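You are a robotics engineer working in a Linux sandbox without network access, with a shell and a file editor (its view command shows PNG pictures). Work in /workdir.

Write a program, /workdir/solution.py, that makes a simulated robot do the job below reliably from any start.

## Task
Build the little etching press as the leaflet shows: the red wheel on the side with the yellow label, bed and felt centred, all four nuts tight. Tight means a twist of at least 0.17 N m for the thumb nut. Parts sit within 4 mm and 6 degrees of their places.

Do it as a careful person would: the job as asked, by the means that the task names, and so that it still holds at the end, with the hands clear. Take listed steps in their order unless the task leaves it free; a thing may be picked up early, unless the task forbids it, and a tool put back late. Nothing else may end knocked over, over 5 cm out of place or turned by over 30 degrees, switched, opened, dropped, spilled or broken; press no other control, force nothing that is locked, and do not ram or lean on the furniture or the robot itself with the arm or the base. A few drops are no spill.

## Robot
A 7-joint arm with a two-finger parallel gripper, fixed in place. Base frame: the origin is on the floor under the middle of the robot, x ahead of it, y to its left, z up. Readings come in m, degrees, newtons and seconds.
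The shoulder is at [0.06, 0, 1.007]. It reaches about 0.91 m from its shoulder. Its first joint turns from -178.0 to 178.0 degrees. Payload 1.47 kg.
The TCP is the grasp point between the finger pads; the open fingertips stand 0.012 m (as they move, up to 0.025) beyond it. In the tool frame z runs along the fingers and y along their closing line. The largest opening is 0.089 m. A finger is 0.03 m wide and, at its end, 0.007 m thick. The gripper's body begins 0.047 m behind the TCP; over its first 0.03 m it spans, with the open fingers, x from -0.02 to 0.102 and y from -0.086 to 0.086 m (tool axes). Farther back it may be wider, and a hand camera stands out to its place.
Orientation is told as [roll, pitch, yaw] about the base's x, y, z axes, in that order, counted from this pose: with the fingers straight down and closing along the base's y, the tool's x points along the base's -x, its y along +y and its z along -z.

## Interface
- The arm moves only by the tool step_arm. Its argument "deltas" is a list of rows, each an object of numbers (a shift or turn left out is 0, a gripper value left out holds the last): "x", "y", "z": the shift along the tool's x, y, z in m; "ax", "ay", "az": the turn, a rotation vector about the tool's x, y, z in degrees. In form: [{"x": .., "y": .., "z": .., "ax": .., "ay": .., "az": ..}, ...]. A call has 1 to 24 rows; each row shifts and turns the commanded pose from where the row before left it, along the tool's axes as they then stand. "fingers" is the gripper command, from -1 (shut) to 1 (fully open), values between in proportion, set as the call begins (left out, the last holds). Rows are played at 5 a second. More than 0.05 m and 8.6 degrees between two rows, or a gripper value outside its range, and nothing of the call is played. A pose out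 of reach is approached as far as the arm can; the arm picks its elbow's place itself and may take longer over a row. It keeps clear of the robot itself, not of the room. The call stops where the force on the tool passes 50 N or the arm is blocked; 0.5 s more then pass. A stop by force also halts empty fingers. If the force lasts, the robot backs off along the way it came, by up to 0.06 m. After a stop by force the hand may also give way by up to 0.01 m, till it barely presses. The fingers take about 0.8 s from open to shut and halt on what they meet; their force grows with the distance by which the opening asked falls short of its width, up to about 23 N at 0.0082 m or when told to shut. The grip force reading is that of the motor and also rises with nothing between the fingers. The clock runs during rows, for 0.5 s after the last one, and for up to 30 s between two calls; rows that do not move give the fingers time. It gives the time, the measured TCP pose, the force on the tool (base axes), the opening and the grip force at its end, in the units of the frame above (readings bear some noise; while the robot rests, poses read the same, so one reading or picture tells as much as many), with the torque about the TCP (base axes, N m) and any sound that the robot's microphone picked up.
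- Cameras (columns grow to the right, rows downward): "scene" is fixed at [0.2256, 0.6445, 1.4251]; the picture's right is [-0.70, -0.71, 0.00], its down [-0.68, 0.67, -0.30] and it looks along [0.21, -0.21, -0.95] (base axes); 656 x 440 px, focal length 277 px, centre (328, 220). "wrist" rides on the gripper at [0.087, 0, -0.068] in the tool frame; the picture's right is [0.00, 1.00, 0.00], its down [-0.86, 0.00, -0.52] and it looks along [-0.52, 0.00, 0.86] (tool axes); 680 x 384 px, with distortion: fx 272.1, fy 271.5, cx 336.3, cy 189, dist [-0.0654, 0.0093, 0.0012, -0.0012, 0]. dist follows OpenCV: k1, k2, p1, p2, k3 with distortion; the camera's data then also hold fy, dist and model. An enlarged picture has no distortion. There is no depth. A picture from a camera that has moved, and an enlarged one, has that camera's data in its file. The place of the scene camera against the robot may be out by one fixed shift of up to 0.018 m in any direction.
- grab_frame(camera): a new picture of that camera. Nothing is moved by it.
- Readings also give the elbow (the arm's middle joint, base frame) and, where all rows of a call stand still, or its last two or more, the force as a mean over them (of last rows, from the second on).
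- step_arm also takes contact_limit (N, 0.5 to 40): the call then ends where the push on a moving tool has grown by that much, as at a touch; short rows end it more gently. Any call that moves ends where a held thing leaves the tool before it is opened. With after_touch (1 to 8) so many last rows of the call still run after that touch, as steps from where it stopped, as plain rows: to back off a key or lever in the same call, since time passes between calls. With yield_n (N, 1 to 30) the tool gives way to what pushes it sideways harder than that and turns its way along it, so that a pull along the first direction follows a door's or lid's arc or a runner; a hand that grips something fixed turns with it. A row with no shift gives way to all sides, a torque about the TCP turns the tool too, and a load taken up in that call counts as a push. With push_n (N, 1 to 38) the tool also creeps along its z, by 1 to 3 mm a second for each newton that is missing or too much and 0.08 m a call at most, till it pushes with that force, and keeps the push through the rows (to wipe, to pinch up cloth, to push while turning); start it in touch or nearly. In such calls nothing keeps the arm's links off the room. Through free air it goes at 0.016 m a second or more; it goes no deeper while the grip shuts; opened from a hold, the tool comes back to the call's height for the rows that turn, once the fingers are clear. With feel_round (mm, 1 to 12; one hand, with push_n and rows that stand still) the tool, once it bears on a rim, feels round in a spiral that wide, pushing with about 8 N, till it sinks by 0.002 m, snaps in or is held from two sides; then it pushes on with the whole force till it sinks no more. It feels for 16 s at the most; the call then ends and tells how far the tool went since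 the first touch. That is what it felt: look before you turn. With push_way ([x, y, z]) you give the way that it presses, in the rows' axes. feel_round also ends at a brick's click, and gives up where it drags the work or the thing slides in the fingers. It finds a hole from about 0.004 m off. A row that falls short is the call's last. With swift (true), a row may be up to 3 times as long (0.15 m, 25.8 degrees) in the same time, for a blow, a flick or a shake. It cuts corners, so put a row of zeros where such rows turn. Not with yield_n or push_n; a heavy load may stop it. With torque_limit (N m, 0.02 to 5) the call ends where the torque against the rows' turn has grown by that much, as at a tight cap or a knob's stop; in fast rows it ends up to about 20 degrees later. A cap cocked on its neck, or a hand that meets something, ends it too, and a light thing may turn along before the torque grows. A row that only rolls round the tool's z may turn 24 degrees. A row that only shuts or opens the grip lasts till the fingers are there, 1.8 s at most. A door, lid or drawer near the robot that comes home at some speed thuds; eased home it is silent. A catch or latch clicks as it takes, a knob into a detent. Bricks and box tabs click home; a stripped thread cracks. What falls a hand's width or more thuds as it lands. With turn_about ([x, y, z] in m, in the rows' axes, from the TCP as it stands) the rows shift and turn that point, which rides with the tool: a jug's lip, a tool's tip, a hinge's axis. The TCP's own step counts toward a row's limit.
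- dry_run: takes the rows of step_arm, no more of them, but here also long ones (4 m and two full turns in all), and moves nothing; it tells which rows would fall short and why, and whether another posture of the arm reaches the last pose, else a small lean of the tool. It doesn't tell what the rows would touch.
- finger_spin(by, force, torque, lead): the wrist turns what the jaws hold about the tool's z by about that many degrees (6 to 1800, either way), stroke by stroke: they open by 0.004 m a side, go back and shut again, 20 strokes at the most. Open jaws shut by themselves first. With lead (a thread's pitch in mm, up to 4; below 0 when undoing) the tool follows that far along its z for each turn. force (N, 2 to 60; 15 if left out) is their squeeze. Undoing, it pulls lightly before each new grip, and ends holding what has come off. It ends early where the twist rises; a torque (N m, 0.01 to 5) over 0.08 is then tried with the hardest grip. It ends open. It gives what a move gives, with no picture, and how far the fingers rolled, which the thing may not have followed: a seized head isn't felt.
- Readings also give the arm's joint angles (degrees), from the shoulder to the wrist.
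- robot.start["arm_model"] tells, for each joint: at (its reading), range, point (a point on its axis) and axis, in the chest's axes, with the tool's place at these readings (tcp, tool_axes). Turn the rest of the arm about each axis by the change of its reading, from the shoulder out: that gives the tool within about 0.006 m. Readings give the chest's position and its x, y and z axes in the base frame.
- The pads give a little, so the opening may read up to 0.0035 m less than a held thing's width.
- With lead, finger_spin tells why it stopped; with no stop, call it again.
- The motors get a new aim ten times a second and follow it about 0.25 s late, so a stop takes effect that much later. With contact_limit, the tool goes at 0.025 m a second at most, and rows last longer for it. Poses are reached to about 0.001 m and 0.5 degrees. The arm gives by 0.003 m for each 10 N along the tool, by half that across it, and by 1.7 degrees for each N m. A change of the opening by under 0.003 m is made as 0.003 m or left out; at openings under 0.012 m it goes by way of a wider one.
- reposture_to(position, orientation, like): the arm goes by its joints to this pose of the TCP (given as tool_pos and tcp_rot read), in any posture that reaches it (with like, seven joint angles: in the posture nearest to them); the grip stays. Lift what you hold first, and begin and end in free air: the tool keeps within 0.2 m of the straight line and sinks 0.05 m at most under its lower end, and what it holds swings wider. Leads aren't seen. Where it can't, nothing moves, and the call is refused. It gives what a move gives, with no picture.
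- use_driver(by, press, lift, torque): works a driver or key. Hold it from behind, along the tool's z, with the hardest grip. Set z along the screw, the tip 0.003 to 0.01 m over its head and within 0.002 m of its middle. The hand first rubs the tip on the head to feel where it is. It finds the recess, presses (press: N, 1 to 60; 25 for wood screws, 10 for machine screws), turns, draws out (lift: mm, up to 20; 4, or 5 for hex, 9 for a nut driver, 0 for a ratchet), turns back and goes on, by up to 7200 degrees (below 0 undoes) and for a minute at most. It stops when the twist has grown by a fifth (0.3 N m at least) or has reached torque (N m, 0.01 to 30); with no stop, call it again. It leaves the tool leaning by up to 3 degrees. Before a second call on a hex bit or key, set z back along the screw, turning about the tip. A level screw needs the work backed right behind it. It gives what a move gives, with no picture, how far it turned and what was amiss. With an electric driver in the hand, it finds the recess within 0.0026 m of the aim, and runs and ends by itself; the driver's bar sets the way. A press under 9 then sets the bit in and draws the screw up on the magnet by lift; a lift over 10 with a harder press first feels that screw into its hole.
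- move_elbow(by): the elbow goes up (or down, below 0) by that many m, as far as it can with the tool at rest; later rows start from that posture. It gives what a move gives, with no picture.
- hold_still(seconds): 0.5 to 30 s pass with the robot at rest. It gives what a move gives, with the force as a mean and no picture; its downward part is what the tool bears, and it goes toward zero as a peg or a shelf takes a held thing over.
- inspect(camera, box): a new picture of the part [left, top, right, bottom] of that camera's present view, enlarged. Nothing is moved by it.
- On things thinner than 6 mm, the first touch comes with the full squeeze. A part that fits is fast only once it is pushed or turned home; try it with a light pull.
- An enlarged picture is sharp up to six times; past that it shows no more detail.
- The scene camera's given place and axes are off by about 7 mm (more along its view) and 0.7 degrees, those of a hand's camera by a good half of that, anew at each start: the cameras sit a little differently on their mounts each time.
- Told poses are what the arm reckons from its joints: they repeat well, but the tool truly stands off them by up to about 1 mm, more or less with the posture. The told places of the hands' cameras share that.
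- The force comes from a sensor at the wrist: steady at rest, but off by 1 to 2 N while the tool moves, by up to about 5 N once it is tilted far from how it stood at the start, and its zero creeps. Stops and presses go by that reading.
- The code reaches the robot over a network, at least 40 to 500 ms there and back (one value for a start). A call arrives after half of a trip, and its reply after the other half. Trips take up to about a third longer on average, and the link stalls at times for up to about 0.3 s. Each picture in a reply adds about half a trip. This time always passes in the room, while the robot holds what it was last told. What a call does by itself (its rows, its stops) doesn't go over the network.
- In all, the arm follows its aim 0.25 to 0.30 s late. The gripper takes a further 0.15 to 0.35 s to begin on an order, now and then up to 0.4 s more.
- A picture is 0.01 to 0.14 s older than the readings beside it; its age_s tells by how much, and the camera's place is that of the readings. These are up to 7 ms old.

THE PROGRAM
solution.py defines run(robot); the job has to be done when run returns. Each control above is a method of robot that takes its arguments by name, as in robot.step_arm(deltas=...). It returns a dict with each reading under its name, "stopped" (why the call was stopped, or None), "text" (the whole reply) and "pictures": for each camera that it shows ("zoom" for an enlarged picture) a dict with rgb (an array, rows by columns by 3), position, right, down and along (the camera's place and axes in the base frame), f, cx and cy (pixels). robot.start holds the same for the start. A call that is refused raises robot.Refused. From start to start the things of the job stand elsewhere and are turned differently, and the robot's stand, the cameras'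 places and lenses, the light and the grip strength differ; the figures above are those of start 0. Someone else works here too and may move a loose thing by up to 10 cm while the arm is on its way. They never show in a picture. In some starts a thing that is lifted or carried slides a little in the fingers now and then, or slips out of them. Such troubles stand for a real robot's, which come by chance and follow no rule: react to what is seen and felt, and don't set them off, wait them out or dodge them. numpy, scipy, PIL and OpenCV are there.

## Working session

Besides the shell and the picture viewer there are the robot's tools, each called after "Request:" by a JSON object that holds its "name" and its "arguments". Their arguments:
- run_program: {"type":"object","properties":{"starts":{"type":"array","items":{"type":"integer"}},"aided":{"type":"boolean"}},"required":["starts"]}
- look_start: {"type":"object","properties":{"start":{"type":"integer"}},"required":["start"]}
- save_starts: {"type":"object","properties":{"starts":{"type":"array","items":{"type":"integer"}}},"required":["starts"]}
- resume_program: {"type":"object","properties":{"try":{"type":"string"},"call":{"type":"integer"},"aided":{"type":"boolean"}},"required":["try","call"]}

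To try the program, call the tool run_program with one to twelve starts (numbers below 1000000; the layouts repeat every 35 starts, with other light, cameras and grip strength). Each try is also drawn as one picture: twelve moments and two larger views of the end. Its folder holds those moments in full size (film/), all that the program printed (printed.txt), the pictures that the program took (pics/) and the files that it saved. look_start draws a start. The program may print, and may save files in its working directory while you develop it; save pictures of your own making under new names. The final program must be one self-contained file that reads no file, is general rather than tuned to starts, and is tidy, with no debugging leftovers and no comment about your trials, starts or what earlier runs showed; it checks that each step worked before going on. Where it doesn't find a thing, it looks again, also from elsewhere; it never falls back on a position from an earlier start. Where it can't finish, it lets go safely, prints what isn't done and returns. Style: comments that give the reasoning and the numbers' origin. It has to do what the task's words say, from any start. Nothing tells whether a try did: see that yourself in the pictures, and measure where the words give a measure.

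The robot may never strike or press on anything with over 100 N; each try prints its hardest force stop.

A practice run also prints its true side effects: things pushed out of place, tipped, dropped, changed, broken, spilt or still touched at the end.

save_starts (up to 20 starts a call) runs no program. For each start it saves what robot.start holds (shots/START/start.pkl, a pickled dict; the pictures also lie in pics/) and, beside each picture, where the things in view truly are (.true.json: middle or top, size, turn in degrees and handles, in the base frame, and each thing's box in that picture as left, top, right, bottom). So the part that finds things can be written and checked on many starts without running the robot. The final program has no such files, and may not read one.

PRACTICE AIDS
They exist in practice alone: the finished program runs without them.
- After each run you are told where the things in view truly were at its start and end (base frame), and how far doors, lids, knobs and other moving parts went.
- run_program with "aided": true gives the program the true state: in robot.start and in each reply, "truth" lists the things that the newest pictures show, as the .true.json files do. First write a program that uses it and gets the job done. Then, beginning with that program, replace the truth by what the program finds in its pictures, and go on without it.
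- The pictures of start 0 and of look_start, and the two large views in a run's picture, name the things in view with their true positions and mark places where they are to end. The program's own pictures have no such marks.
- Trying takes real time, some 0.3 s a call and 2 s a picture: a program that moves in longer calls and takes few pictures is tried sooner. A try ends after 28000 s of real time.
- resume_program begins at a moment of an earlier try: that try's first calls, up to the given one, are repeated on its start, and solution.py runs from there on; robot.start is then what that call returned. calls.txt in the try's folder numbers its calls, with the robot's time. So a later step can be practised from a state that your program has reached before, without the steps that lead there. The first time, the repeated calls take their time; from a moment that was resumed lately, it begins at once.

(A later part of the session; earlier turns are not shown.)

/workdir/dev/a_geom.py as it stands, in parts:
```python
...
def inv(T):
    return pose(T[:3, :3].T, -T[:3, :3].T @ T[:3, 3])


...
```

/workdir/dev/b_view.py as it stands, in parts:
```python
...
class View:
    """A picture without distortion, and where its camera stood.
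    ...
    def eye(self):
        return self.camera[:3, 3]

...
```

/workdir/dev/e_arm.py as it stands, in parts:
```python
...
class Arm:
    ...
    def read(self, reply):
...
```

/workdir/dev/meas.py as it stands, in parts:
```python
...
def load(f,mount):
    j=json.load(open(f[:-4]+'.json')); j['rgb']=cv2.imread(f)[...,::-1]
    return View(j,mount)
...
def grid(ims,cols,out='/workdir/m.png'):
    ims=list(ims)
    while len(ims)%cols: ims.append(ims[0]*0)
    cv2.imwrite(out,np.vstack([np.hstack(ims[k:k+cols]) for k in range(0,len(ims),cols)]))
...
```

```bash
cd /workdir; cat dev/b_view.py; cat dev/e_arm.py
```

```text
# ---------------------------------------------------------------------------
# Pictures, and fitting a shape's edges to them
# ---------------------------------------------------------------------------
class View:
    """A picture without distortion, and where its camera stood.

    mount is the wrist camera's true place against its told one. All wrist
    views share one such matrix, so a new calibration applies to old pictures.
    """

    def __init__(self, picture, mount=None, tool=None):
        self.rgb = np.asarray(picture["rgb"], np.uint8)
        axes = np.array([picture["right"], picture["down"], picture["along"]]).T
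        self.told = pose(Rotation.from_matrix(axes).as_matrix(), 1000 * np.array(picture["position"]))
        self.mount = np.eye(4) if mount is None else mount
        self.tool = tool
        self.f, self.centre = picture["f"], np.array([picture["cx"], picture["cy"]]) - 0.5
        self.size = np.array(self.rgb.shape[1::-1])
        self.blockers = []
        self._blurred = {}

    def redrawn(self, rgb, f, centre):
        """Another picture from the same camera."""
        view = copy.copy(self)
        view.rgb, view.f, view.centre = rgb, f, centre
        view.size, view._blurred = np.array(rgb.shape[1::-1]), {}
        return view

    @property
    def camera(self):
        return self.told @ self.mount

    @property
    def eye(self):
        return self.camera[:3, 3]

    def project(self, points):
        local = apply(inv(self.camera), points)
        return self.centre + self.f * local[..., :2] / np.maximum(local[..., 2:], 1e-3)

    def ray(self, pixels):
        flat = (np.asarray(pixels, float) - self.centre) / self.f
        return unit(np.concatenate([flat, np.ones_like(flat[..., :1])], -1) @ self.camera[:3, :3].T)

    def on_plane(self, pixels, height):
        ray = self.ray(pixels)
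        return self.eye + ray * (height - self.eye[2]) / ray[..., 2:]

    def shows(self, points, border=3):
        """Which points lie in the picture and not behind a known solid such as a finger."""
        pixels = self.project(points)
        shown = ((pixels >= border) & (pixels < self.size - border)).all(-1)
        for shape, T in self.blockers:
            index, back = np.flatnonzero(shown), inv(T)
            if len(index):
                shown[index] = ~shape.solids.hides(apply(back, points[index]), apply(back, self.eye))
        return shown

    def scale(self, point):
        """Pixels per mm at that point."""
        return self.f / max(apply(inv(self.camera), point)[2], 1.0)

    def blurred(self, sigma):
        """Log colours, in which an edge is as strong in shadow as in full light."""
        if sigma not in self._blurred:
            smooth = cv2.GaussianBlur(self.rgb.astype(np.float32), (0, 0), sigma)
            self._blurred[sigma] = np.log(smooth + 25)
        return self._blurred[sigma]


def lookup(image, pixels):
    pixels = np.asarray(pixels, np.float32)
    flat = pixels.reshape(len(pixels), -1, 2)
    found = cv2.remap(image, flat, None, cv2.INTER_LINEAR, borderMode=cv2.BORDER_REPLICATE)
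    return found.reshape(pixels.shape[:-1] + image.shape[2:])


def shown_edges(shape, T, view):
    index = shape.seen_edges(apply(inv(T), view.eye))
    return index[view.shows(apply(T, shape.point[index]))]


def match_edges(shape, T, view, index, reach):
    """Search across each edge sample, up to reach mm, for a step in colour.

    Returns the points, the picture normals, the offsets found (pixels) and how
    distinct each step is (0 to 1).
    """
    points = apply(T, shape.point[index])
    pixels = view.project(points)
    along = view.project(points + 0.1 * shape.along[index] @ T[:3, :3].T) - pixels
    length = np.linalg.norm(along, axis=1)
    along = unit(along)
    normal = along[:, ::-1] * (1, -1)
    scale = view.scale(apply(T, shape.middle))
    span = max(reach * scale, 2.5)
    stride = 1 if span < 14 else 2 if span < 36 else 4
    offsets = stride * np.arange(-np.ceil(span / stride) - 1, np.ceil(span / stride) + 2)
    grid = pixels[:, None] + offsets[:, None] * normal[:, None]
    image = view.blurred(0.8 * stride)
    profile = sum(lookup(image, grid + k * stride * along[:, None]) for k in (-2, 0, 2)) / 3
    step = np.linalg.norm(profile[:, 2:] - profile[:, :-2], axis=2)
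    # 0.07 in log colour is several times the grain and less than a faint true edge.
    distinct = step ** 2 / (step ** 2 + 0.07 ** 2)
    peak = np.zeros(step.shape, bool)
    peak[:, 1:-1] = (step[:, 1:-1] >= step[:, 2:]) & (step[:, 1:-1] > step[:, :-2])
    merit = peak * distinct * step ** 0.25 * np.exp(-(offsets[1:-1] / span) ** 2)
    best = np.clip(merit.argmax(1), 1, step.shape[1] - 2)
    row = np.arange(len(best))
    a, b, c = step[row, best - 1], step[row, best], step[row, best + 1]
    found = offsets[best + 1] + stride * np.clip((c - a) / np.maximum(2 * (2 * b - a - c), 1e-6), -0.5, 0.5)
    # An edge seen almost end-on has no reliable direction in the picture.
    weight = distinct[row, best] * peak[row, best] * (length > 0.025 * scale)
    return points, normal, found, weight


def edge_equations(shape, T, view, index, reach):
    """Linear equations, in mm across the line of sight, that move the edges onto their matches.

    Returns each point, the direction in which it should move, by how much, and
    a weight that falls to zero for matches much farther off than the rest.
    """
    points, normal, found, weight = match_edges(shape, T, view, index, reach)
    camera = view.camera
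    local = apply(inv(camera), points)
    across = np.c_[normal, -(normal * local[:, :2]).sum(1) / local[:, 2]] @ camera[:3, :3].T
    miss = found * local[:, 2] / view.f
    limit = max(1.2 * reach, 2.5 * np.median(local[:, 2]) / view.f)
    return points, across, miss, weight * np.clip(1 - (miss / limit) ** 2, 0, 1) ** 2


# ---------------------------------------------------------------------------
# The arm
# ---------------------------------------------------------------------------
DOWN = np.diag([-1.0, 1.0, -1.0, 1.0])  # the tool's axes at tcp_rot = 0


class Arm:
    """The robot's controls in poses and mm, and a model of what the arm reaches."""

    def __init__(self, robot):
        self.robot = robot
        start, model = robot.start, robot.start["arm_model"]
        chest = pose(np.array(start["chest axes"]).T, 1000 * np.array(start["chest position"]))
        self.rest = np.radians(model["at"])
        self.limits = np.array(model["range"])
        self.pivots = apply(chest, 1000 * np.array(model["point"]))
        self.axes = unit(model["axis"]) @ chest[:3, :3].T
        self.rest_tool = chest @ pose(np.array(model["tool_axes"]).T, 1000 * np.array(model["tcp"]))
        self.shoulder = self.pivots[1]
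        self.read(start)
        wrist = start["pictures"]["wrist"]
        self.lens = wrist["f"], np.array([wrist["cx"], wrist["cy"]]), np.array(wrist["rgb"].shape[1::-1])
        self.camera = inv(self.tool) @ View(wrist).told
        self.mount = np.eye(4)

    def read(self, reply):
        R = Rotation.from_euler("xyz", reply["tcp_rot"], degrees=True).as_matrix()
        self.tool = pose(R @ DOWN[:3, :3], 1000 * np.array(reply["tool_pos"]))
        self.opening = 1000 * reply["grip_width"]
        self.force = np.array(reply["force"])
        self.joints = np.array(reply["joint angles"])
        self.reply = reply
        return reply

    def forward(self, joints):
        """The tool's pose, and its Jacobian, at these joint angles (rad)."""
        R, p, axes, pivots = np.eye(3), np.zeros(3), [], []
        for axis, pivot, change in zip(self.axes, self.pivots, joints - self.rest):
            axes.append(R @ axis)
            pivots.append(R @ pivot + p)
            R = R @ cv2.Rodrigues(axis * change)[0]
            p = pivots[-1] - R @ pivot
        T = pose(R, p) @ self.rest_tool
        return T, np.c_[np.cross(axes, T[:3, 3] - pivots), axes].T

    def solve(self, T):
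        """Joint angles (degrees) for this pose with the elbow up, or None if out of reach."""
        azimuth = heading(T[:3, 3] - self.shoulder)
        joints = np.radians([azimuth, 10, 0, 100, 0, 75, 0])
        level = aligning(T[:3, 2], -Z) @ T
        joints[6] = np.radians(wrap(azimuth - heading(level[:3, 0])))
        # A radian counts like 300 mm, about the length of the hand.
        # The third joint, which swings the elbow out, is made dear to use.
        weight, cost = np.repeat([1 / 300, 1], 3), 1e-3 * np.diag([1, 1, 30, 1, 1, 1, 1])
        for _ in range(14):
            now, J = self.forward(joints)
            miss = weight * np.r_[T[:3, 3] - now[:3, 3], cv2.Rodrigues(T[:3, :3] @ now[:3, :3].T)[0][:, 0]]
            if np.abs(miss).max() < 1e-3:
                joints = np.degrees(joints)
                joints[6] = wrap(joints[6])
                return joints
            J = weight[:, None] * J
            step = np.linalg.solve(J.T @ J + cost, J.T @ miss)
            joints += step / max(1, np.abs(step).max() / 0.6)
        return None

    def strain(self, T):
        """0 for an easy pose, 1 at the edge of what is used, inf beyond."""
        joints = self.solve(T)
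        if joints is None:
            return np.inf
        # The arm is straight at an elbow angle of 24 degrees; near that, and near
        # the end of the last joint's range, it swings its elbow about or falls short.
        shares = [(70 - joints[3]) / 32, (joints[3] - 140) / 22, (abs(joints[6]) - 120) / 42,
                  (abs(joints[4]) - 40) / 40, (20 - joints[5]) / 50, (joints[5] - 125) / 30]
        return max(0, *shares) if max(shares) <= 1 else np.inf

    def play(self, poses, settle=1, **options):
        """Move through the poses in straight lines. False if the move was stopped.

        Rows stay a little under the robot's limits of 50 mm and 8.6 degrees.
        """
        stride, rows, last = options.pop("stride", 40), [], self.tool
        for goal in poses:
            distance, degrees = gap(last, goal)
            count, begin = int(max(distance / stride, degrees / 8.4)) + 1, last
            for k in range(count):
                here = blend(begin, goal, (k + 1) / count)
                step = inv(last) @ here
                rows.append(dict(zip(("x", "y", "z", "ax", "ay", "az"),
                                     map(float, (*step[:3, 3] / 1000, *rotvec(step))))))
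                last = here
        rows += [{"x": 0.0}] * settle
        for k in range(0, len(rows), 24):
            if self.read(self.robot.step_arm(deltas=rows[k:k + 24], **options))["stopped"]:
                return False
        return True

    def pause(self, seconds=0.5):
        return self.read(self.robot.hold_still(seconds=seconds))

    def picture(self, pixel, zoom):
        """An enlarged wrist picture round that pixel of the whole view."""
        size = self.lens[2]
        half = size / zoom / 2
        middle = np.clip(pixel, half, size - half)
        corners = [int(round(v)) for v in (*(middle - half), *(middle + half))]
        reply = self.robot.inspect(camera="wrist", box=corners)
        return View(reply["pictures"]["zoom"], self.mount, self.tool)

    def pixel(self, points):
        """Where points lie in the wrist camera's whole view, barrel distortion included."""
        local = apply(inv(self.tool @ self.camera @ self.mount), points)
        flat = local[..., :2] / np.maximum(local[..., 2:], 1e-3)
        bend = 1 - 0.06 * np.minimum((flat ** 2).sum(-1, keepdims=True), 2)
        return self.lens[1] + self.lens[0] * flat * bend

    def picture_of(self, points, room=1.25):
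        """The most enlarged picture (6 times at most) that holds all the points."""
        pixels = self.pixel(points)
        low, high = pixels.min(0), pixels.max(0)
        zoom = np.min(self.lens[2] / (room * (high - low) + 1))
        return self.picture((low + high) / 2, np.clip(zoom, 1, 6))

    def panorama(self):
        """One sharp picture of all that lies beyond the open fingertips, from six enlarged ones."""
        f, centre, size = 780.0, np.array([1000.0, 550.0]), (2000, 760)
        canvas = np.zeros((size[1], size[0], 3), np.uint8)
        for spot in itertools.product((0.17, 0.83, 0.5), (0.17, 0.505)):
            tile = self.picture(self.lens[2] * spot, 2.9)
            ratio = f / tile.f
            cv2.warpAffine(tile.rgb, np.c_[ratio * np.eye(2), centre - ratio * tile.centre], size, canvas,
                           cv2.INTER_LINEAR, cv2.BORDER_TRANSPARENT)
        return tile.redrawn(canvas, f, centre)

    def viewpoint(self, target, distance, side, slant, lean=20):
        """The tool pose from which the camera sees target at that distance.

        side is the direction, seen from the target, in which the camera lies and
        slant the angle of the line of sight from the vertical. lean is the angle
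        between that line and the fingers, 31 for the middle of the picture; less
        keeps the target farther from the fingertips.
        """
        R = (turn(Z, side) @ turn(Y, 180 + slant - lean) @ turn(Z, 180))[:3, :3]
        eye = target + distance * (turn(Z, side) @ turn(Y, slant))[:3, 2]
        return pose(R, eye - R @ self.camera[:3, 3])
```

```bash
cd /workdir; sed -n '/^def swing/,$p' solution.py; cat dev/meas.py; cat dev/m_frame.py dev/m_parts.py; cat mont.py; cat tab.py
```

```text
def swing(arm,goal,**kw):
    q0,q1=arm.solve(arm.tool),arm.solve(goal)
    n=int(max(np.abs(q1-q0).max()/8,gap(arm.tool,goal)[0]/40))+1
    P=[pose(arm.forward(np.radians(q0+(q1-q0)*k/n))[0][:3,:3],arm.tool[:3,3]+(goal[:3,3]-arm.tool[:3,3])*k/n) for k in range(1,n)]+[goal]
    arm.play(P,stride=48,settle=2,**kw)
def run(robot):
    arm=Arm(robot); D={'truth':robot.start['truth']}
    def keep(v): return dict(rgb=cv2.imencode('.png',v.rgb)[1],told=v.told,f=v.f,centre=v.centre,tool=v.tool,opening=arm.opening)
    f=1000*np.array([t for t in robot.start['truth'] if t['name']=='press frame'][0]['centre']); f[2]=740
    out=[t for t in robot.start['truth'] if t['name']=='yoke bar'][0]['yaw']+90
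    az=heading(arm.tool[:3,3]-arm.shoulder)
    arm.play([shift(z=1100-arm.tool[2,3])@arm.tool])
    swing(arm,arm.viewpoint(apply(turn(Z,az),[540,0,740])+(60,0,0),500,az,0))
    D['over']=[keep(arm.picture(arm.lens[1],1))]
    az=heading(f-arm.shoulder)
    swing(arm,arm.viewpoint(f+apply(turn(Z,az),[60,0,0]),520,az,0,28))
    D['over'].append(keep(arm.picture(arm.lens[1],1)))
    D['pano']=[]
    for d in (-260,-30,200):
        p=f+apply(turn(Z,out),[-20,d,0])
        swing(arm,arm.viewpoint(p,420,out,0))
        D['pano'].append(keep(arm.panorama()))
    D['cal']=[]
    for side,slant,d in ((az+100,35,330),(az,25,230),(az-100,35,330),(az-150,40,260)):
        g=arm.viewpoint(f+(0,0,50),d,side,slant,25)
        if arm.solve(g) is None: continue
        swing(arm,g)
        D['cal'].append(keep(arm.picture_of(f+box((-80,80),(-80,80),(0,90)),1)))
    swing(arm,arm.viewpoint(f+apply(turn(Z,out),[0,-330,0]),250,out-90,0,31))
    D['fingers']=[keep(arm.picture((340,300),1.9))]
    arm.play([arm.tool],settle=4,fingers=-.3); arm.pause()
    D['fingers'].append(keep(arm.picture((340,290),3)))
    pickle.dump(D,open('survey.pkl','wb'))
import os; os.environ["OPENBLAS_NUM_THREADS"]="1"
# offline: fit model parameters + pose + camera mount
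import sys,pickle,json,glob
exec(open('/workdir/dev/a_geom.py').read()+open('/workdir/dev/b_view.py').read())
def load(f,mount):
    j=json.load(open(f[:-4]+'.json')); j['rgb']=cv2.imread(f)[...,::-1]
    return View(j,mount)
def overlay(view,items,sc=1):
    im=np.ascontiguousarray(view.rgb[...,::-1]); im=cv2.resize(im,None,fx=sc,fy=sc,interpolation=cv2.INTER_CUBIC)
    for sh,T in items:
        i=shown_edges(sh,T,view)
        for p in view.project(apply(T,sh.point[i])):
            cv2.circle(im,tuple(int(round(16*v)) for v in (p+.5)*sc-.5),14,(255,0,255),-1,cv2.LINE_AA,4)
    return im
def grid(ims,cols,out='/workdir/m.png'):
    ims=list(ims)
    while len(ims)%cols: ims.append(ims[0]*0)
    cv2.imwrite(out,np.vstack([np.hstack(ims[k:k+cols]) for k in range(0,len(ims),cols)]))
def closest(sh,P,al):
    from scipy.spatial import cKDTree
    d,i=cKDTree(np.c_[sh.point,0*sh.point]).query(np.c_[P,0*P],k=12)
    ok=np.abs((sh.along[i]*al[:,None]).sum(2))>.995
    v=sh.point[i]-P[:,None]; v=v-(v*sh.along[i]).sum(2,keepdims=True)*sh.along[i]
    n=np.linalg.norm(v,axis=2)+10*~ok; j=n.argmin(1); r=np.arange(len(P))
    return v[r,j]*(n[r,j]<.2)[:,None]
def fitall(make,par,free,T,views,mount,reaches,dof=(0,1,2,5),cam=True,perview=.3):
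    par=dict(par)
    for reach in reaches:
        sh=make(**par); fr=free if reach<=2 else []
        D=[closest(make(**{**par,k:par[k]+.05}),sh.point,sh.along)/.05 for k in fr]
        n=12+len(fr)+3*len(views); H=np.zeros((n,n)); g=np.zeros(n); rs=[]
        for vi,v in enumerate(views):
            i=shown_edges(sh,T,v)
            if len(i)<5: continue
            P,a,m,w=edge_equations(sh,T,v,i,reach); C=v.camera
            J=np.zeros((len(i),n)); J[:,:3]=a; J[:,3:6]=np.cross(P-T[:3,3],a)
            if cam: J[:,6:9]=-a@C[:3,:3]; J[:,9:12]=-np.cross(P-C[:3,3],a)@C[:3,:3]
            for k,d in enumerate(D): J[:,12+k]=((d[i]@T[:3,:3].T)*a).sum(1)
            J[:,12+len(fr)+3*vi:][:,:3]=-a
            H+=J.T@(J*w[:,None]); g+=J.T@(w*m); rs.append(np.sqrt((w*m*m).sum()/w.sum()))
        pr=np.r_[[1e-3 if k in dof else 1e12 for k in range(6)],[1e-3]*6,[.5]*len(fr),[(.3/perview)**2*10]*3*len(views)]
        if not hasattr(views[0],'off'):
            for v in views: v.off=np.zeros(3)
        g[12+len(fr):]-=pr[12+len(fr):]*np.concatenate([v.off for v in views])
        x=np.linalg.solve(H+np.diag(pr),g)
        T=nudged(T,x[:6]); mount[:]=mount@nudged(np.eye(4),x[6:12])
        for k,d in zip(fr,x[12:]): par[k]+=d
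        for vi,v in enumerate(views):
            o=x[12+len(fr)+3*vi:][:3]; v.off=v.off+o; v.told[:3,3]+=o
    print('rms',np.round(np.mean(rs),3),'T',T[:3,3].round(2),rotvec(T).round(2),'mount',mount[:3,3].round(2),rotvec(mount).round(2))
    print({k:round(float(v),2) for k,v in par.items()})
    return par,T
exec(open('/workdir/dev/meas.py').read())
mount=np.eye(4)
F=sorted(glob.glob('runs/005_start11/pics/*zoom.png'))[12::3]+sorted(glob.glob('runs/006_start11/pics/*zoom.png'))[:10]
V=[load(f,mount) for f in F]
def make(bx,by,bz,px,sx,yi,yo,pz,cx,cz,sz,stx,sty,stz,str_,tr,tz,ri,ro,ry,rz,ly,lz,bl,lx0,lx1,ly0,ly1,lyt):
    post=np.array([(x,y,z) for y in(yi,yo) for x,z in((sx,bz),(px,bz),(px,pz),(sx+cx,pz),(sx,pz-cz))])
    stud=lathe([(str_,pz),(str_,tz),(tr,stz)],18)+(stx,sty,0)
    lip=np.array([(x,y,z) for x in(ri,ro) for y,z in((ly,rz),(ry,rz),(ry,lz),(lyt,lz))])
    green=[box((-bx,bx),(-by,by),(0,bz))]+mirrored([post],X,Y)+mirrored([box((-sx,sx),(yi,yo),(bz,sz))],Y)+mirrored([box((ri,ro),(-ry,ry),(bz,rz))],X)
    lab=np.array([(lx0,-ly0,bz),(lx1,-ly0,bz),(lx1,-ly1,bz),(lx0,-ly1,bz)])
    return Shape([('green',green),('steel',mirrored([stud],X,Y)),('black',mirrored([lip],X,Y))],[(lab,Z)],3)
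par=dict(bx=95,by=46,bz=8,px=36.2,sx=8.6,yi=32.5,yo=42.5,pz=92.6,cx=2,cz=4,sz=20,stx=27.5,sty=37.5,stz=109,str_=3,tr=2,tz=107,ri=62.2,ro=72.2,ry=33,rz=45.4,ly=28.3,lz=50,bl=40.5,lx0=43.5,lx1=93.2,ly0=34.5,ly1=45.5,lyt=30)
T=shift(248.1,385.6,740)@turn(Z,124.47); mount[:]=nudged(np.eye(4),np.r_[1.56,2.17,-2.15,np.radians([-.19,-.11,-.28])])
par,T=fitall(make,par,[],T,V,mount,[2.1],dof=(0,1,5))
par,T=fitall(make,par,[k for k in par ],T,V,mount,[1.5]*5+[1]*4+[.6]*4,dof=(0,1,5),perview=.5)
pickle.dump((par,T,mount,[v.off for v in V]),open('dev/frame_fit.pkl','wb'))
sh=make(**par)
grid([overlay(V[i],[(sh,T)],2) for i in (9,7)],1); print(np.round([v.off for v in V],2))
exec(open('/workdir/dev/meas.py').read())
_,_,mount,_=pickle.load(open('dev/frame_fit.pkl','rb'))
F=sorted(glob.glob('runs/004_start11/pics/*zoom.png'))
def VV(*i): return [load(F[k],mount) for k in i]
def prism_y(xz,y0,y1): return np.array([(x,y,z) for x,z in xz for y in(y0,y1)])
def prism_x(yz,x0,x1): return np.array([(x,y,z) for y,z in yz for x in(x0,x1)])
def ring(r,z,n=24): return lathe([(r,z)],n)
def bearing(hx,yo,yi,bx,h,cy,cz,nx,nz,nt,nm):
    fl=prism_x([(yi+cy,0),(yo,0),(yo,nz),(yi,nz),(yi,cz)],-hx,hx)
    ear=prism_y([(nx,nz),(hx,nz),(hx,h),(nt,h),(nx,nm)],yi,yo)
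    wall=prism_y([(nx,nz),(bx,nz),(bx,h),(nt,h),(nx,nm)],-yi,yi)
    return Shape([('brass',mirrored([fl],Y)+[box((-bx,bx),(-yi,yi),(0,nz))]+mirrored([ear],X,Y)+mirrored([wall],X))],spacing=.8)
def block(hx,yo,yi,bx,h,cy,cz):
    fl=prism_x([(yi+cy,0),(yo,0),(yo,h),(yi,h),(yi,cz)],-hx,hx)
    return Shape([('blue',mirrored([fl],Y)+[box((-bx,bx),(-yi,yi),(0,h))])],spacing=.8)
def nut(r,rt,z0,z1,h,rh,ro,ri):
    return Shape([('brass',[lathe([(r,z0),(r,z1),(rt,h)],36),lathe([(rh,0),(rh,z0)],24)])],[(ring(ro,h),Z)],spacing=.8)
def yoke(hx,hy,h,px,r):
    return Shape([('dark',[box((-hx,hx),(-hy,hy),(0,h))])],[(ring(r,h)+(s*px,0,0),Z) for s in(-1,1)],spacing=1)
def aly(p,n=36): return lathe(p,n)[:,[0,2,1]]
def drive(r,b,c,rs,e,w0,w1,rw,cw,rc,w2):
    return Shape([('steel',[aly([(r-c,-b),(r,c-b),(r,b-c),(r-c,b)]),aly([(rs,-w0),(rs,e)],24)]),('red',[aly([(rw-cw,-w0),(rw,-w0-cw),(rw,cw-w1),(rw-cw,-w1)],48)]),('black',[aly([(rc,-w1),(rc,-w2)],24)])],spacing=1.5)
def top(r,b,c,rs,e,w0,w1,rw,cw):
    return Shape([('steel',[aly([(r-c,-b),(r,c-b),(r,b-c),(r-c,b)]),aly([(rs,-e),(rs,e)],24)]),('black',mirrored([aly([(rw-cw,w0),(rw,w0+cw),(rw,w1-cw),(rw-cw,w1)],24)],Y))],spacing=1.5)
def felt(hx,hy,h): return Shape([('cream',[box((-hx,hx),(-hy,hy),(0,h))])])
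ims=[]
def do(make,par,T,V,dof,R=[2.5,2.1,2.1,1.5,1.5,1,1,1,.7,.7,.5,.5,.4,.3,.3]):
    par,T=fitall(make,par,[],T,V,mount,R[:5],dof=dof,cam=False,perview=1)
    par,T=fitall(make,par,list(par),T,V,mount,R[5:],dof=dof,cam=False,perview=1)
    ims.extend(overlay(v,[(make(**par),T)]) for v in V)
lv=(0,1,2,5)
do(bearing,dict(hx=12,yo=8.5,yi=5.7,bx=8,h=16,cy=1.3,cz=3,nx=4.4,nz=8,nt=7.6,nm=12.5),shift(353,283,748)@turn(Z,-19),VV(0,1,2),lv)
do(block,dict(hx=12,yo=8.5,yi=5.7,bx=8,h=16,cy=1.3,cz=3),shift(458,126,748)@turn(Z,105),VV(3,4,5),lv)
do(nut,dict(r=12.4,rt=11.2,z0=6,z1=14,h=15,rh=7.5,ro=4.2,ri=3),shift(337,191,748),VV(6,7,8),(0,1,2))
do(yoke,dict(hx=36,hy=7,h=8,px=27.5,r=3.8),shift(441,304,757)@turn(Z,-45),VV(9,10,11),lv)
grid(ims,3); ims=[]
RR=[4,3,2.5,2.1,2.1,2,2,1.5,1.5,1,1,.7,.7,.5]
do(drive,dict(r=13,b=28,c=.8,rs=4,e=47,w0=58,w1=67,rw=27,cw=1.5,rc=7,w2=69),shift(121,476,778)@turn(Z,-47)@shift(0,11,0),VV(12,13,14),(0,1,2,3,4,5),RR)
do(top,dict(r=13,b=28,c=.8,rs=4,e=42,w0=33.5,w1=41.5,rw=8,cw=1),shift(76,510,770)@turn(Z,-47),VV(15,16,17),(0,1,2,3,4,5),RR)
do(felt,dict(hx=55,hy=26,h=3),shift(13,577,757)@turn(Z,-47),VV(18,19,20),lv,RR)
grid(ims,3,'m2.png')
import cv2,numpy as np,glob,sys
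# mont.py out cols scale files...
out,cols,sc=sys.argv[1],int(sys.argv[2]),float(sys.argv[3])
fs=sys.argv[4:]
ims=[cv2.imread(f) for f in fs]
h=max(i.shape[0] for i in ims); w=max(i.shape[1] for i in ims)
def pad(i,f):
    o=np.zeros((h,w,3),np.uint8); o[:i.shape[0],:i.shape[1]]=i
    o=cv2.resize(o,None,fx=sc,fy=sc,interpolation=cv2.INTER_AREA if sc<1 else cv2.INTER_CUBIC)
    cv2.putText(o,f.split('/')[-1][:-4],(3,12),0,.45,(0,255,255),1); return o
ims=[pad(i,f) for i,f in zip(ims,fs)]
while len(ims)%cols: ims.append(ims[0]*0)
cv2.imwrite(out,np.vstack([np.hstack(ims[k:k+cols]) for k in range(0,len(ims),cols)]))
import json,pickle,numpy as np,sys
for i in range(20):
    s=pickle.load(open(f'shots/{i}/start.pkl','rb'))
    th={}
    T=[]
    for c in('scene','wrist'):
        for t in json.load(open(f'shots/{i}/pics/000_{c}.true.json'))['things']:
            if not any(t['name']==u['name'] and t['centre']==u['centre'] for u in T): T.append(t)
    b=[t for t in T if t['name']=='yoke bar']
    b=[t for t in T if t['name']=='press bed'][0]
    a=np.radians(b['yaw']); R=np.array([[np.cos(a),np.sin(a)],[-np.sin(a),np.cos(a)]])
    print('--',i,'tool',s['tool_pos'],s['tcp_rot'],'shz',s['chest position'][2],'bed',b['centre'],b['yaw'],'cam',np.round(s['pictures']['scene']['position'],2),s['pictures']['scene']['f'], 'robot',np.round(R@(np.array([.06,0])-b['centre'][:2]),2), len(T))
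    print('   ',' | '.join('%s %d,%d,%d y%d t%d'%(''.join(w[:2] for w in t['name'].split()),*np.round(1000*R@(np.array(t['centre'][:2])-b['centre'][:2])),round(1000*(t['centre'][2]-.74)),(t['yaw']-b['yaw']+180)%360-180,t['tilt']) for t in T if t is not b))
```

```bash
cd /workdir; cat > dev/sv.py <<'E'
exec(open('/workdir/dev/meas.py').read())
def mk(e,mount):
    v=View.__new__(View); v.rgb=cv2.imdecode(e['rgb'],1); v.told=e['told'].copy(); v.mount=mount; v.tool=e['tool']; v.f=e['f']; v.centre=e['centre']; v.size=np.array(v.rgb.shape[1::-1]); v.blockers=[]; v._blurred={}; v.opening=e['opening']
    return v
def survey(s):
    f=sorted(glob.glob(f'/workdir/runs/*_start{s}/survey.pkl'))[-1]
    D=pickle.load(open(f,'rb')); m=np.eye(4)
    return {k:(v if k=='truth' else [mk(e,m) for e in v]) for k,v in D.items()},m
E
python3 -c "
exec(open('dev/sv.py').read())
D,m=survey(3)
grid([v.rgb[...,::-1] for v in D['pano']],1)
grid([v.rgb[...,::-1] for v in D['over']+D['cal']+D['fingers']],3,'m2.png') if 0 else None
ims=[cv2.resize(v.rgb[...,::-1],(680,384)) for v in D['over']+D['cal']+D['fingers']]
grid(ims,3,'m2.png')
print([v.size for v in D['over']+D['cal']+D['fingers']])
"
```

```text
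[array([680, 385]), array([680, 385]), array([680, 385]), array([680, 385]), array([680, 385]), array([680, 385]), array([680, 385]), array([680, 385])]
```

View /workdir/m.png

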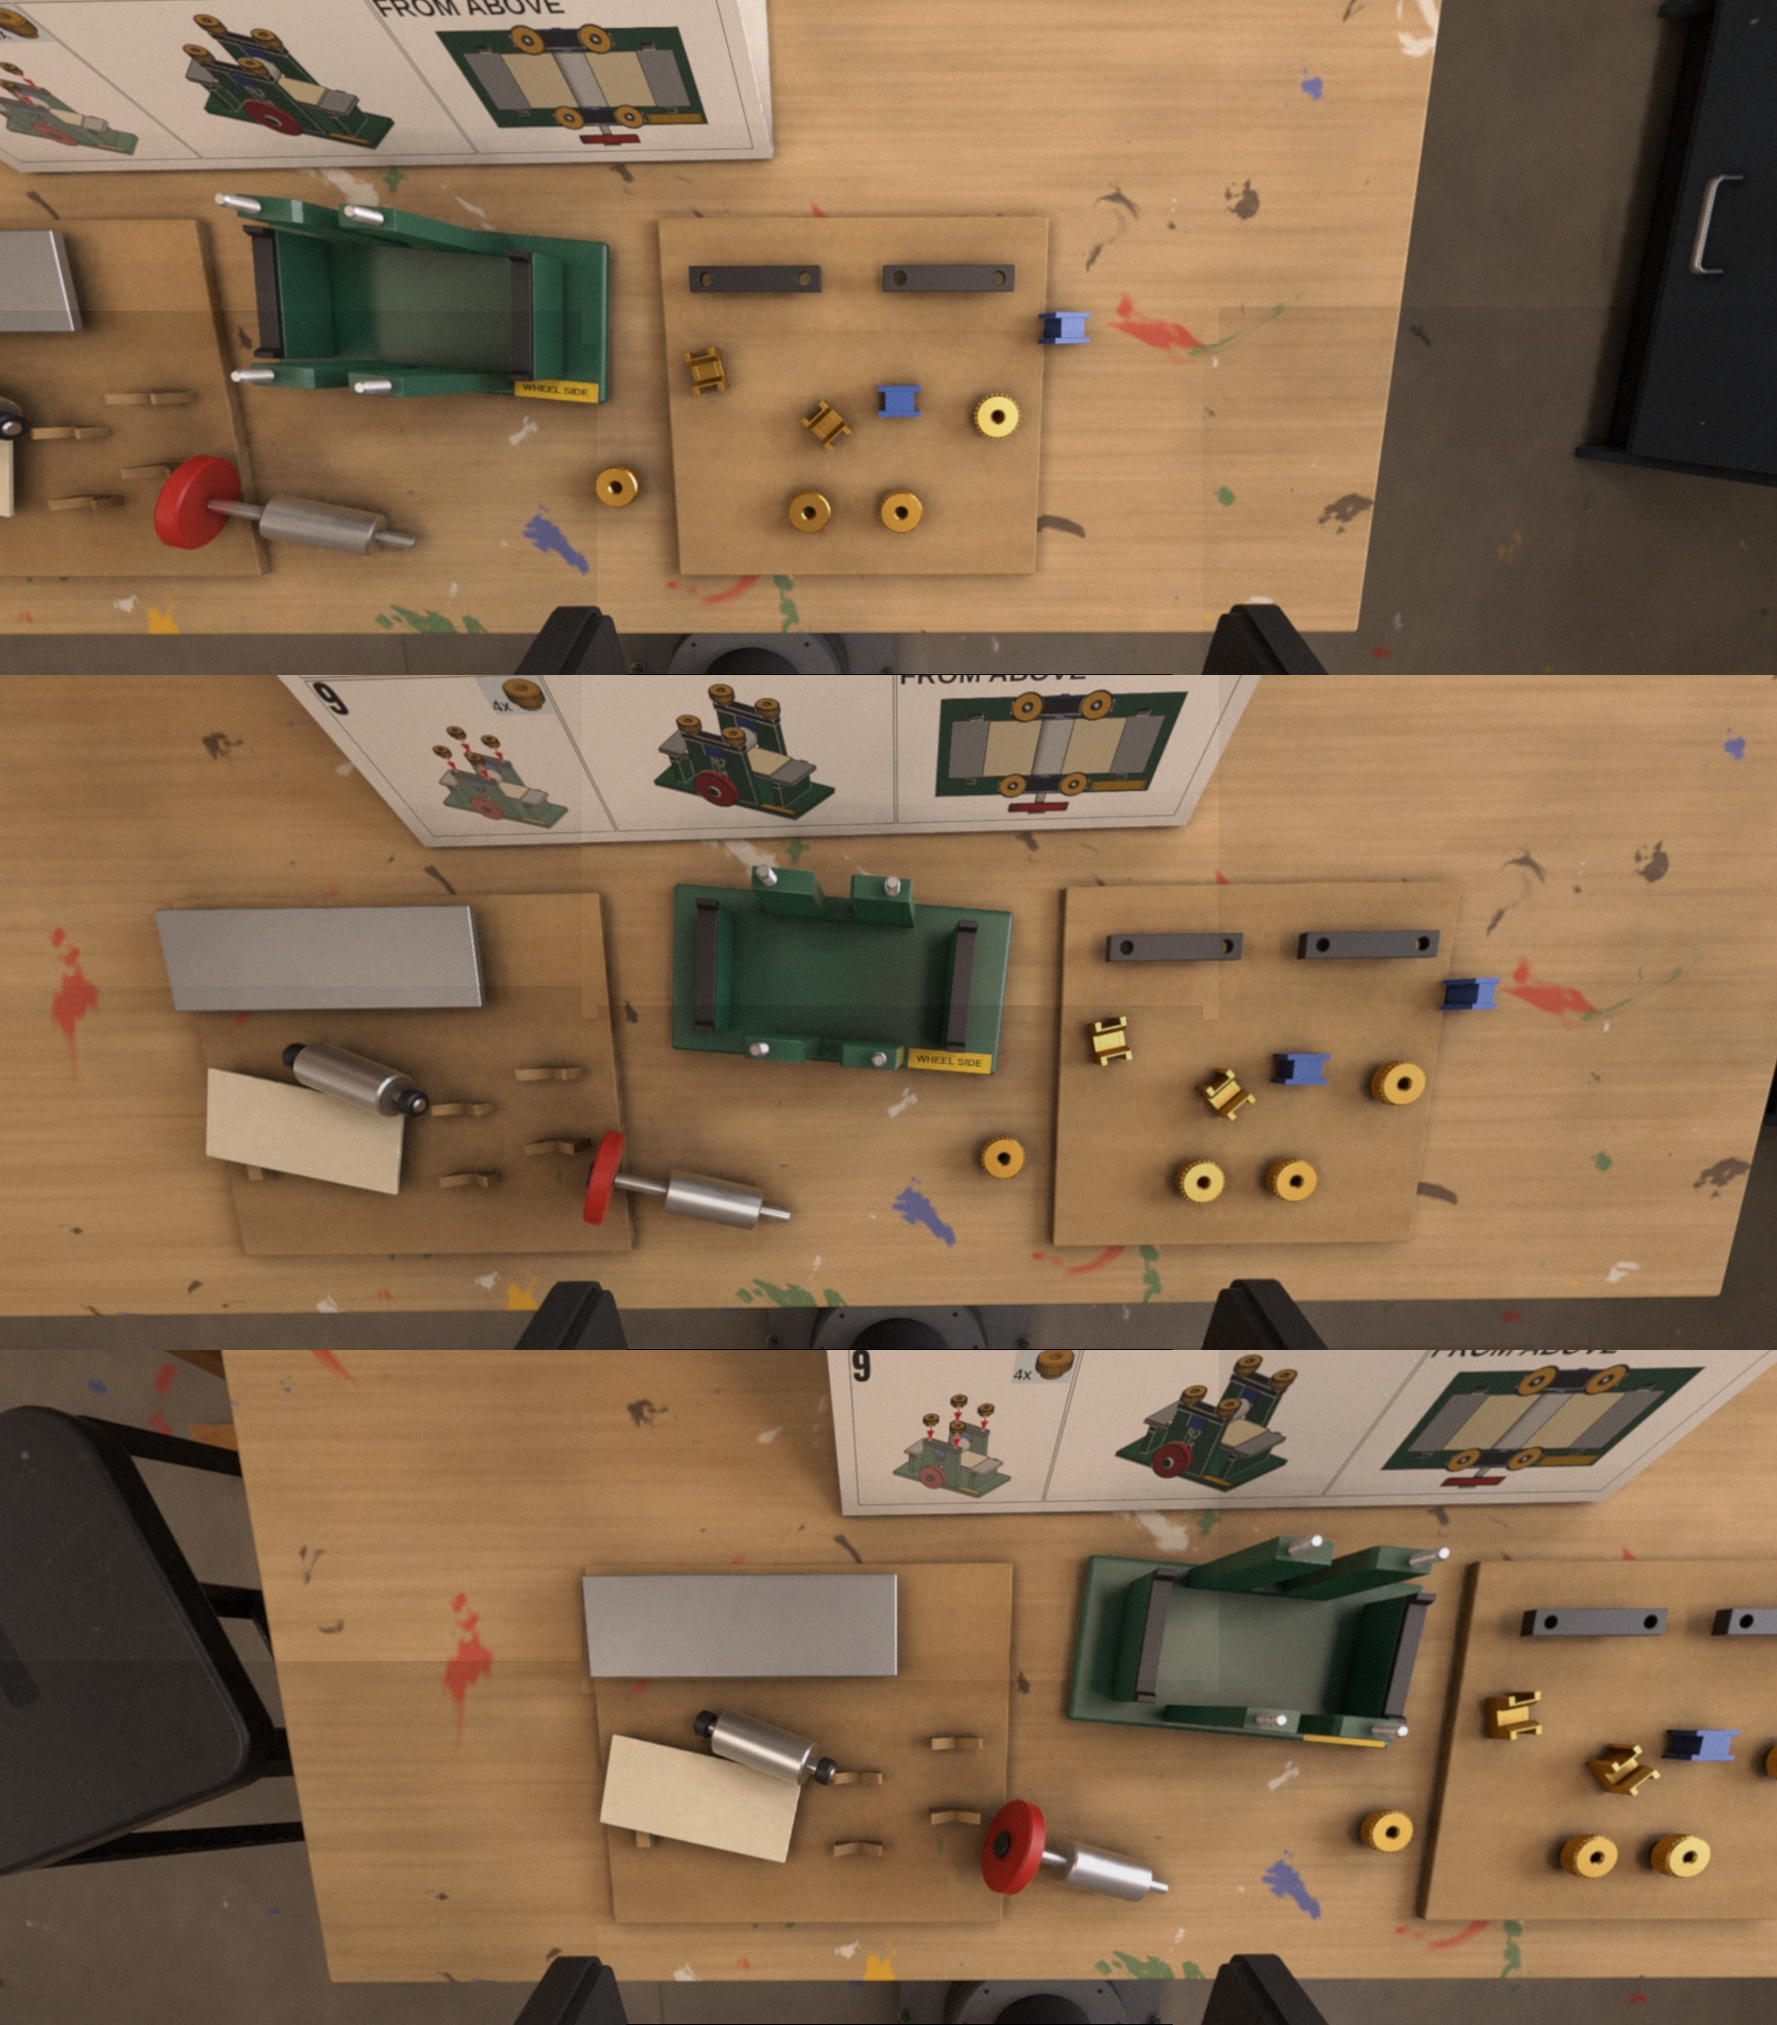

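View /workdir/m2.png

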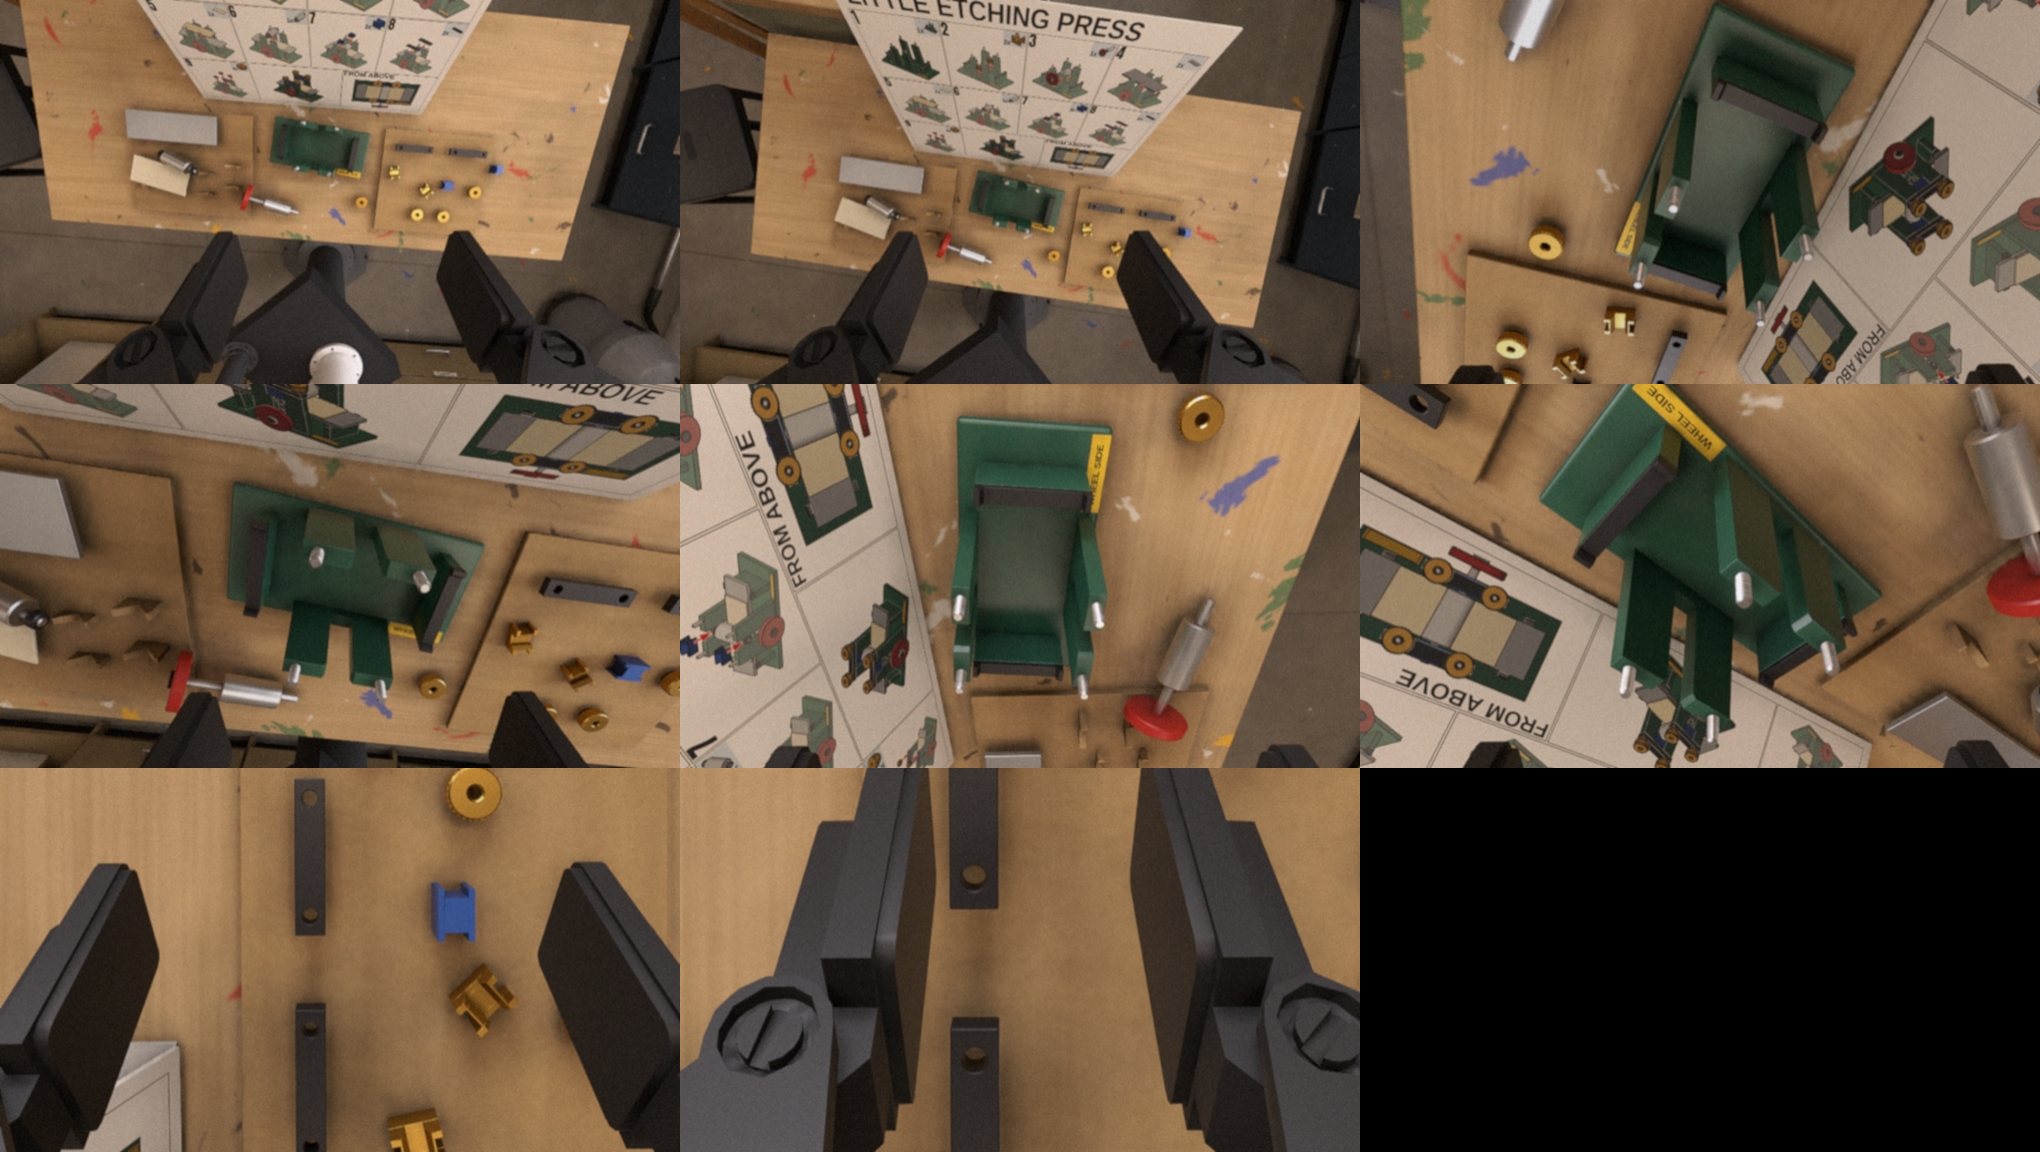

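```bash
cd /workdir; python3 -c "
exec(open('dev/sv.py').read())
D,m=survey(3)
g=lambda a:(255*(a/255.)**.6).astype(np.uint8)
a=cv2.resize(g(D['fingers'][0].rgb[80:384,0:200,::-1]),None,fx=3,fy=3,interpolation=cv2.INTER_CUBIC)
b=cv2.resize(g(D['fingers'][1].rgb[0:304,60:300,::-1]),None,fx=3,fy=3,interpolation=cv2.INTER_CUBIC)
cv2.imwrite('m.png',np.hstack([a,b]))
for v in D['fingers']: print(v.f,v.centre,v.opening,(inv(v.tool)@v.told).round(3))
print(D['truth'][0])
"
```

```text
487.1 [330.7  12.7] 88.8 [[ 0.000e+00 -8.560e-01 -5.180e-01  8.657e+01]
 [ 1.000e+00 -0.000e+00  1.000e-03  1.400e-01]
 [-1.000e-03 -5.180e-01  8.560e-01 -6.733e+01]
 [ 0.000e+00  0.000e+00  0.000e+00  1.000e+00]]
781.3 [ 327.2 -107.2] 30.8 [[-0.0000e+00 -8.5600e-01 -5.1800e-01  8.6691e+01]
 [ 1.0000e+00 -0.0000e+00  1.0000e-03  1.4000e-01]
 [-1.0000e-03 -5.1800e-01  8.5600e-01 -6.7257e+01]
 [ 0.0000e+00  0.0000e+00  0.0000e+00  1.0000e+00]]
{'name': 'press frame', 'centre': [0.371, 0.424, 0.795], 'size': [0.19, 0.092, 0.109], 'yaw': -50.0, 'tilt': 0, 'foot_top_z': [0.74, 0.849]}
```

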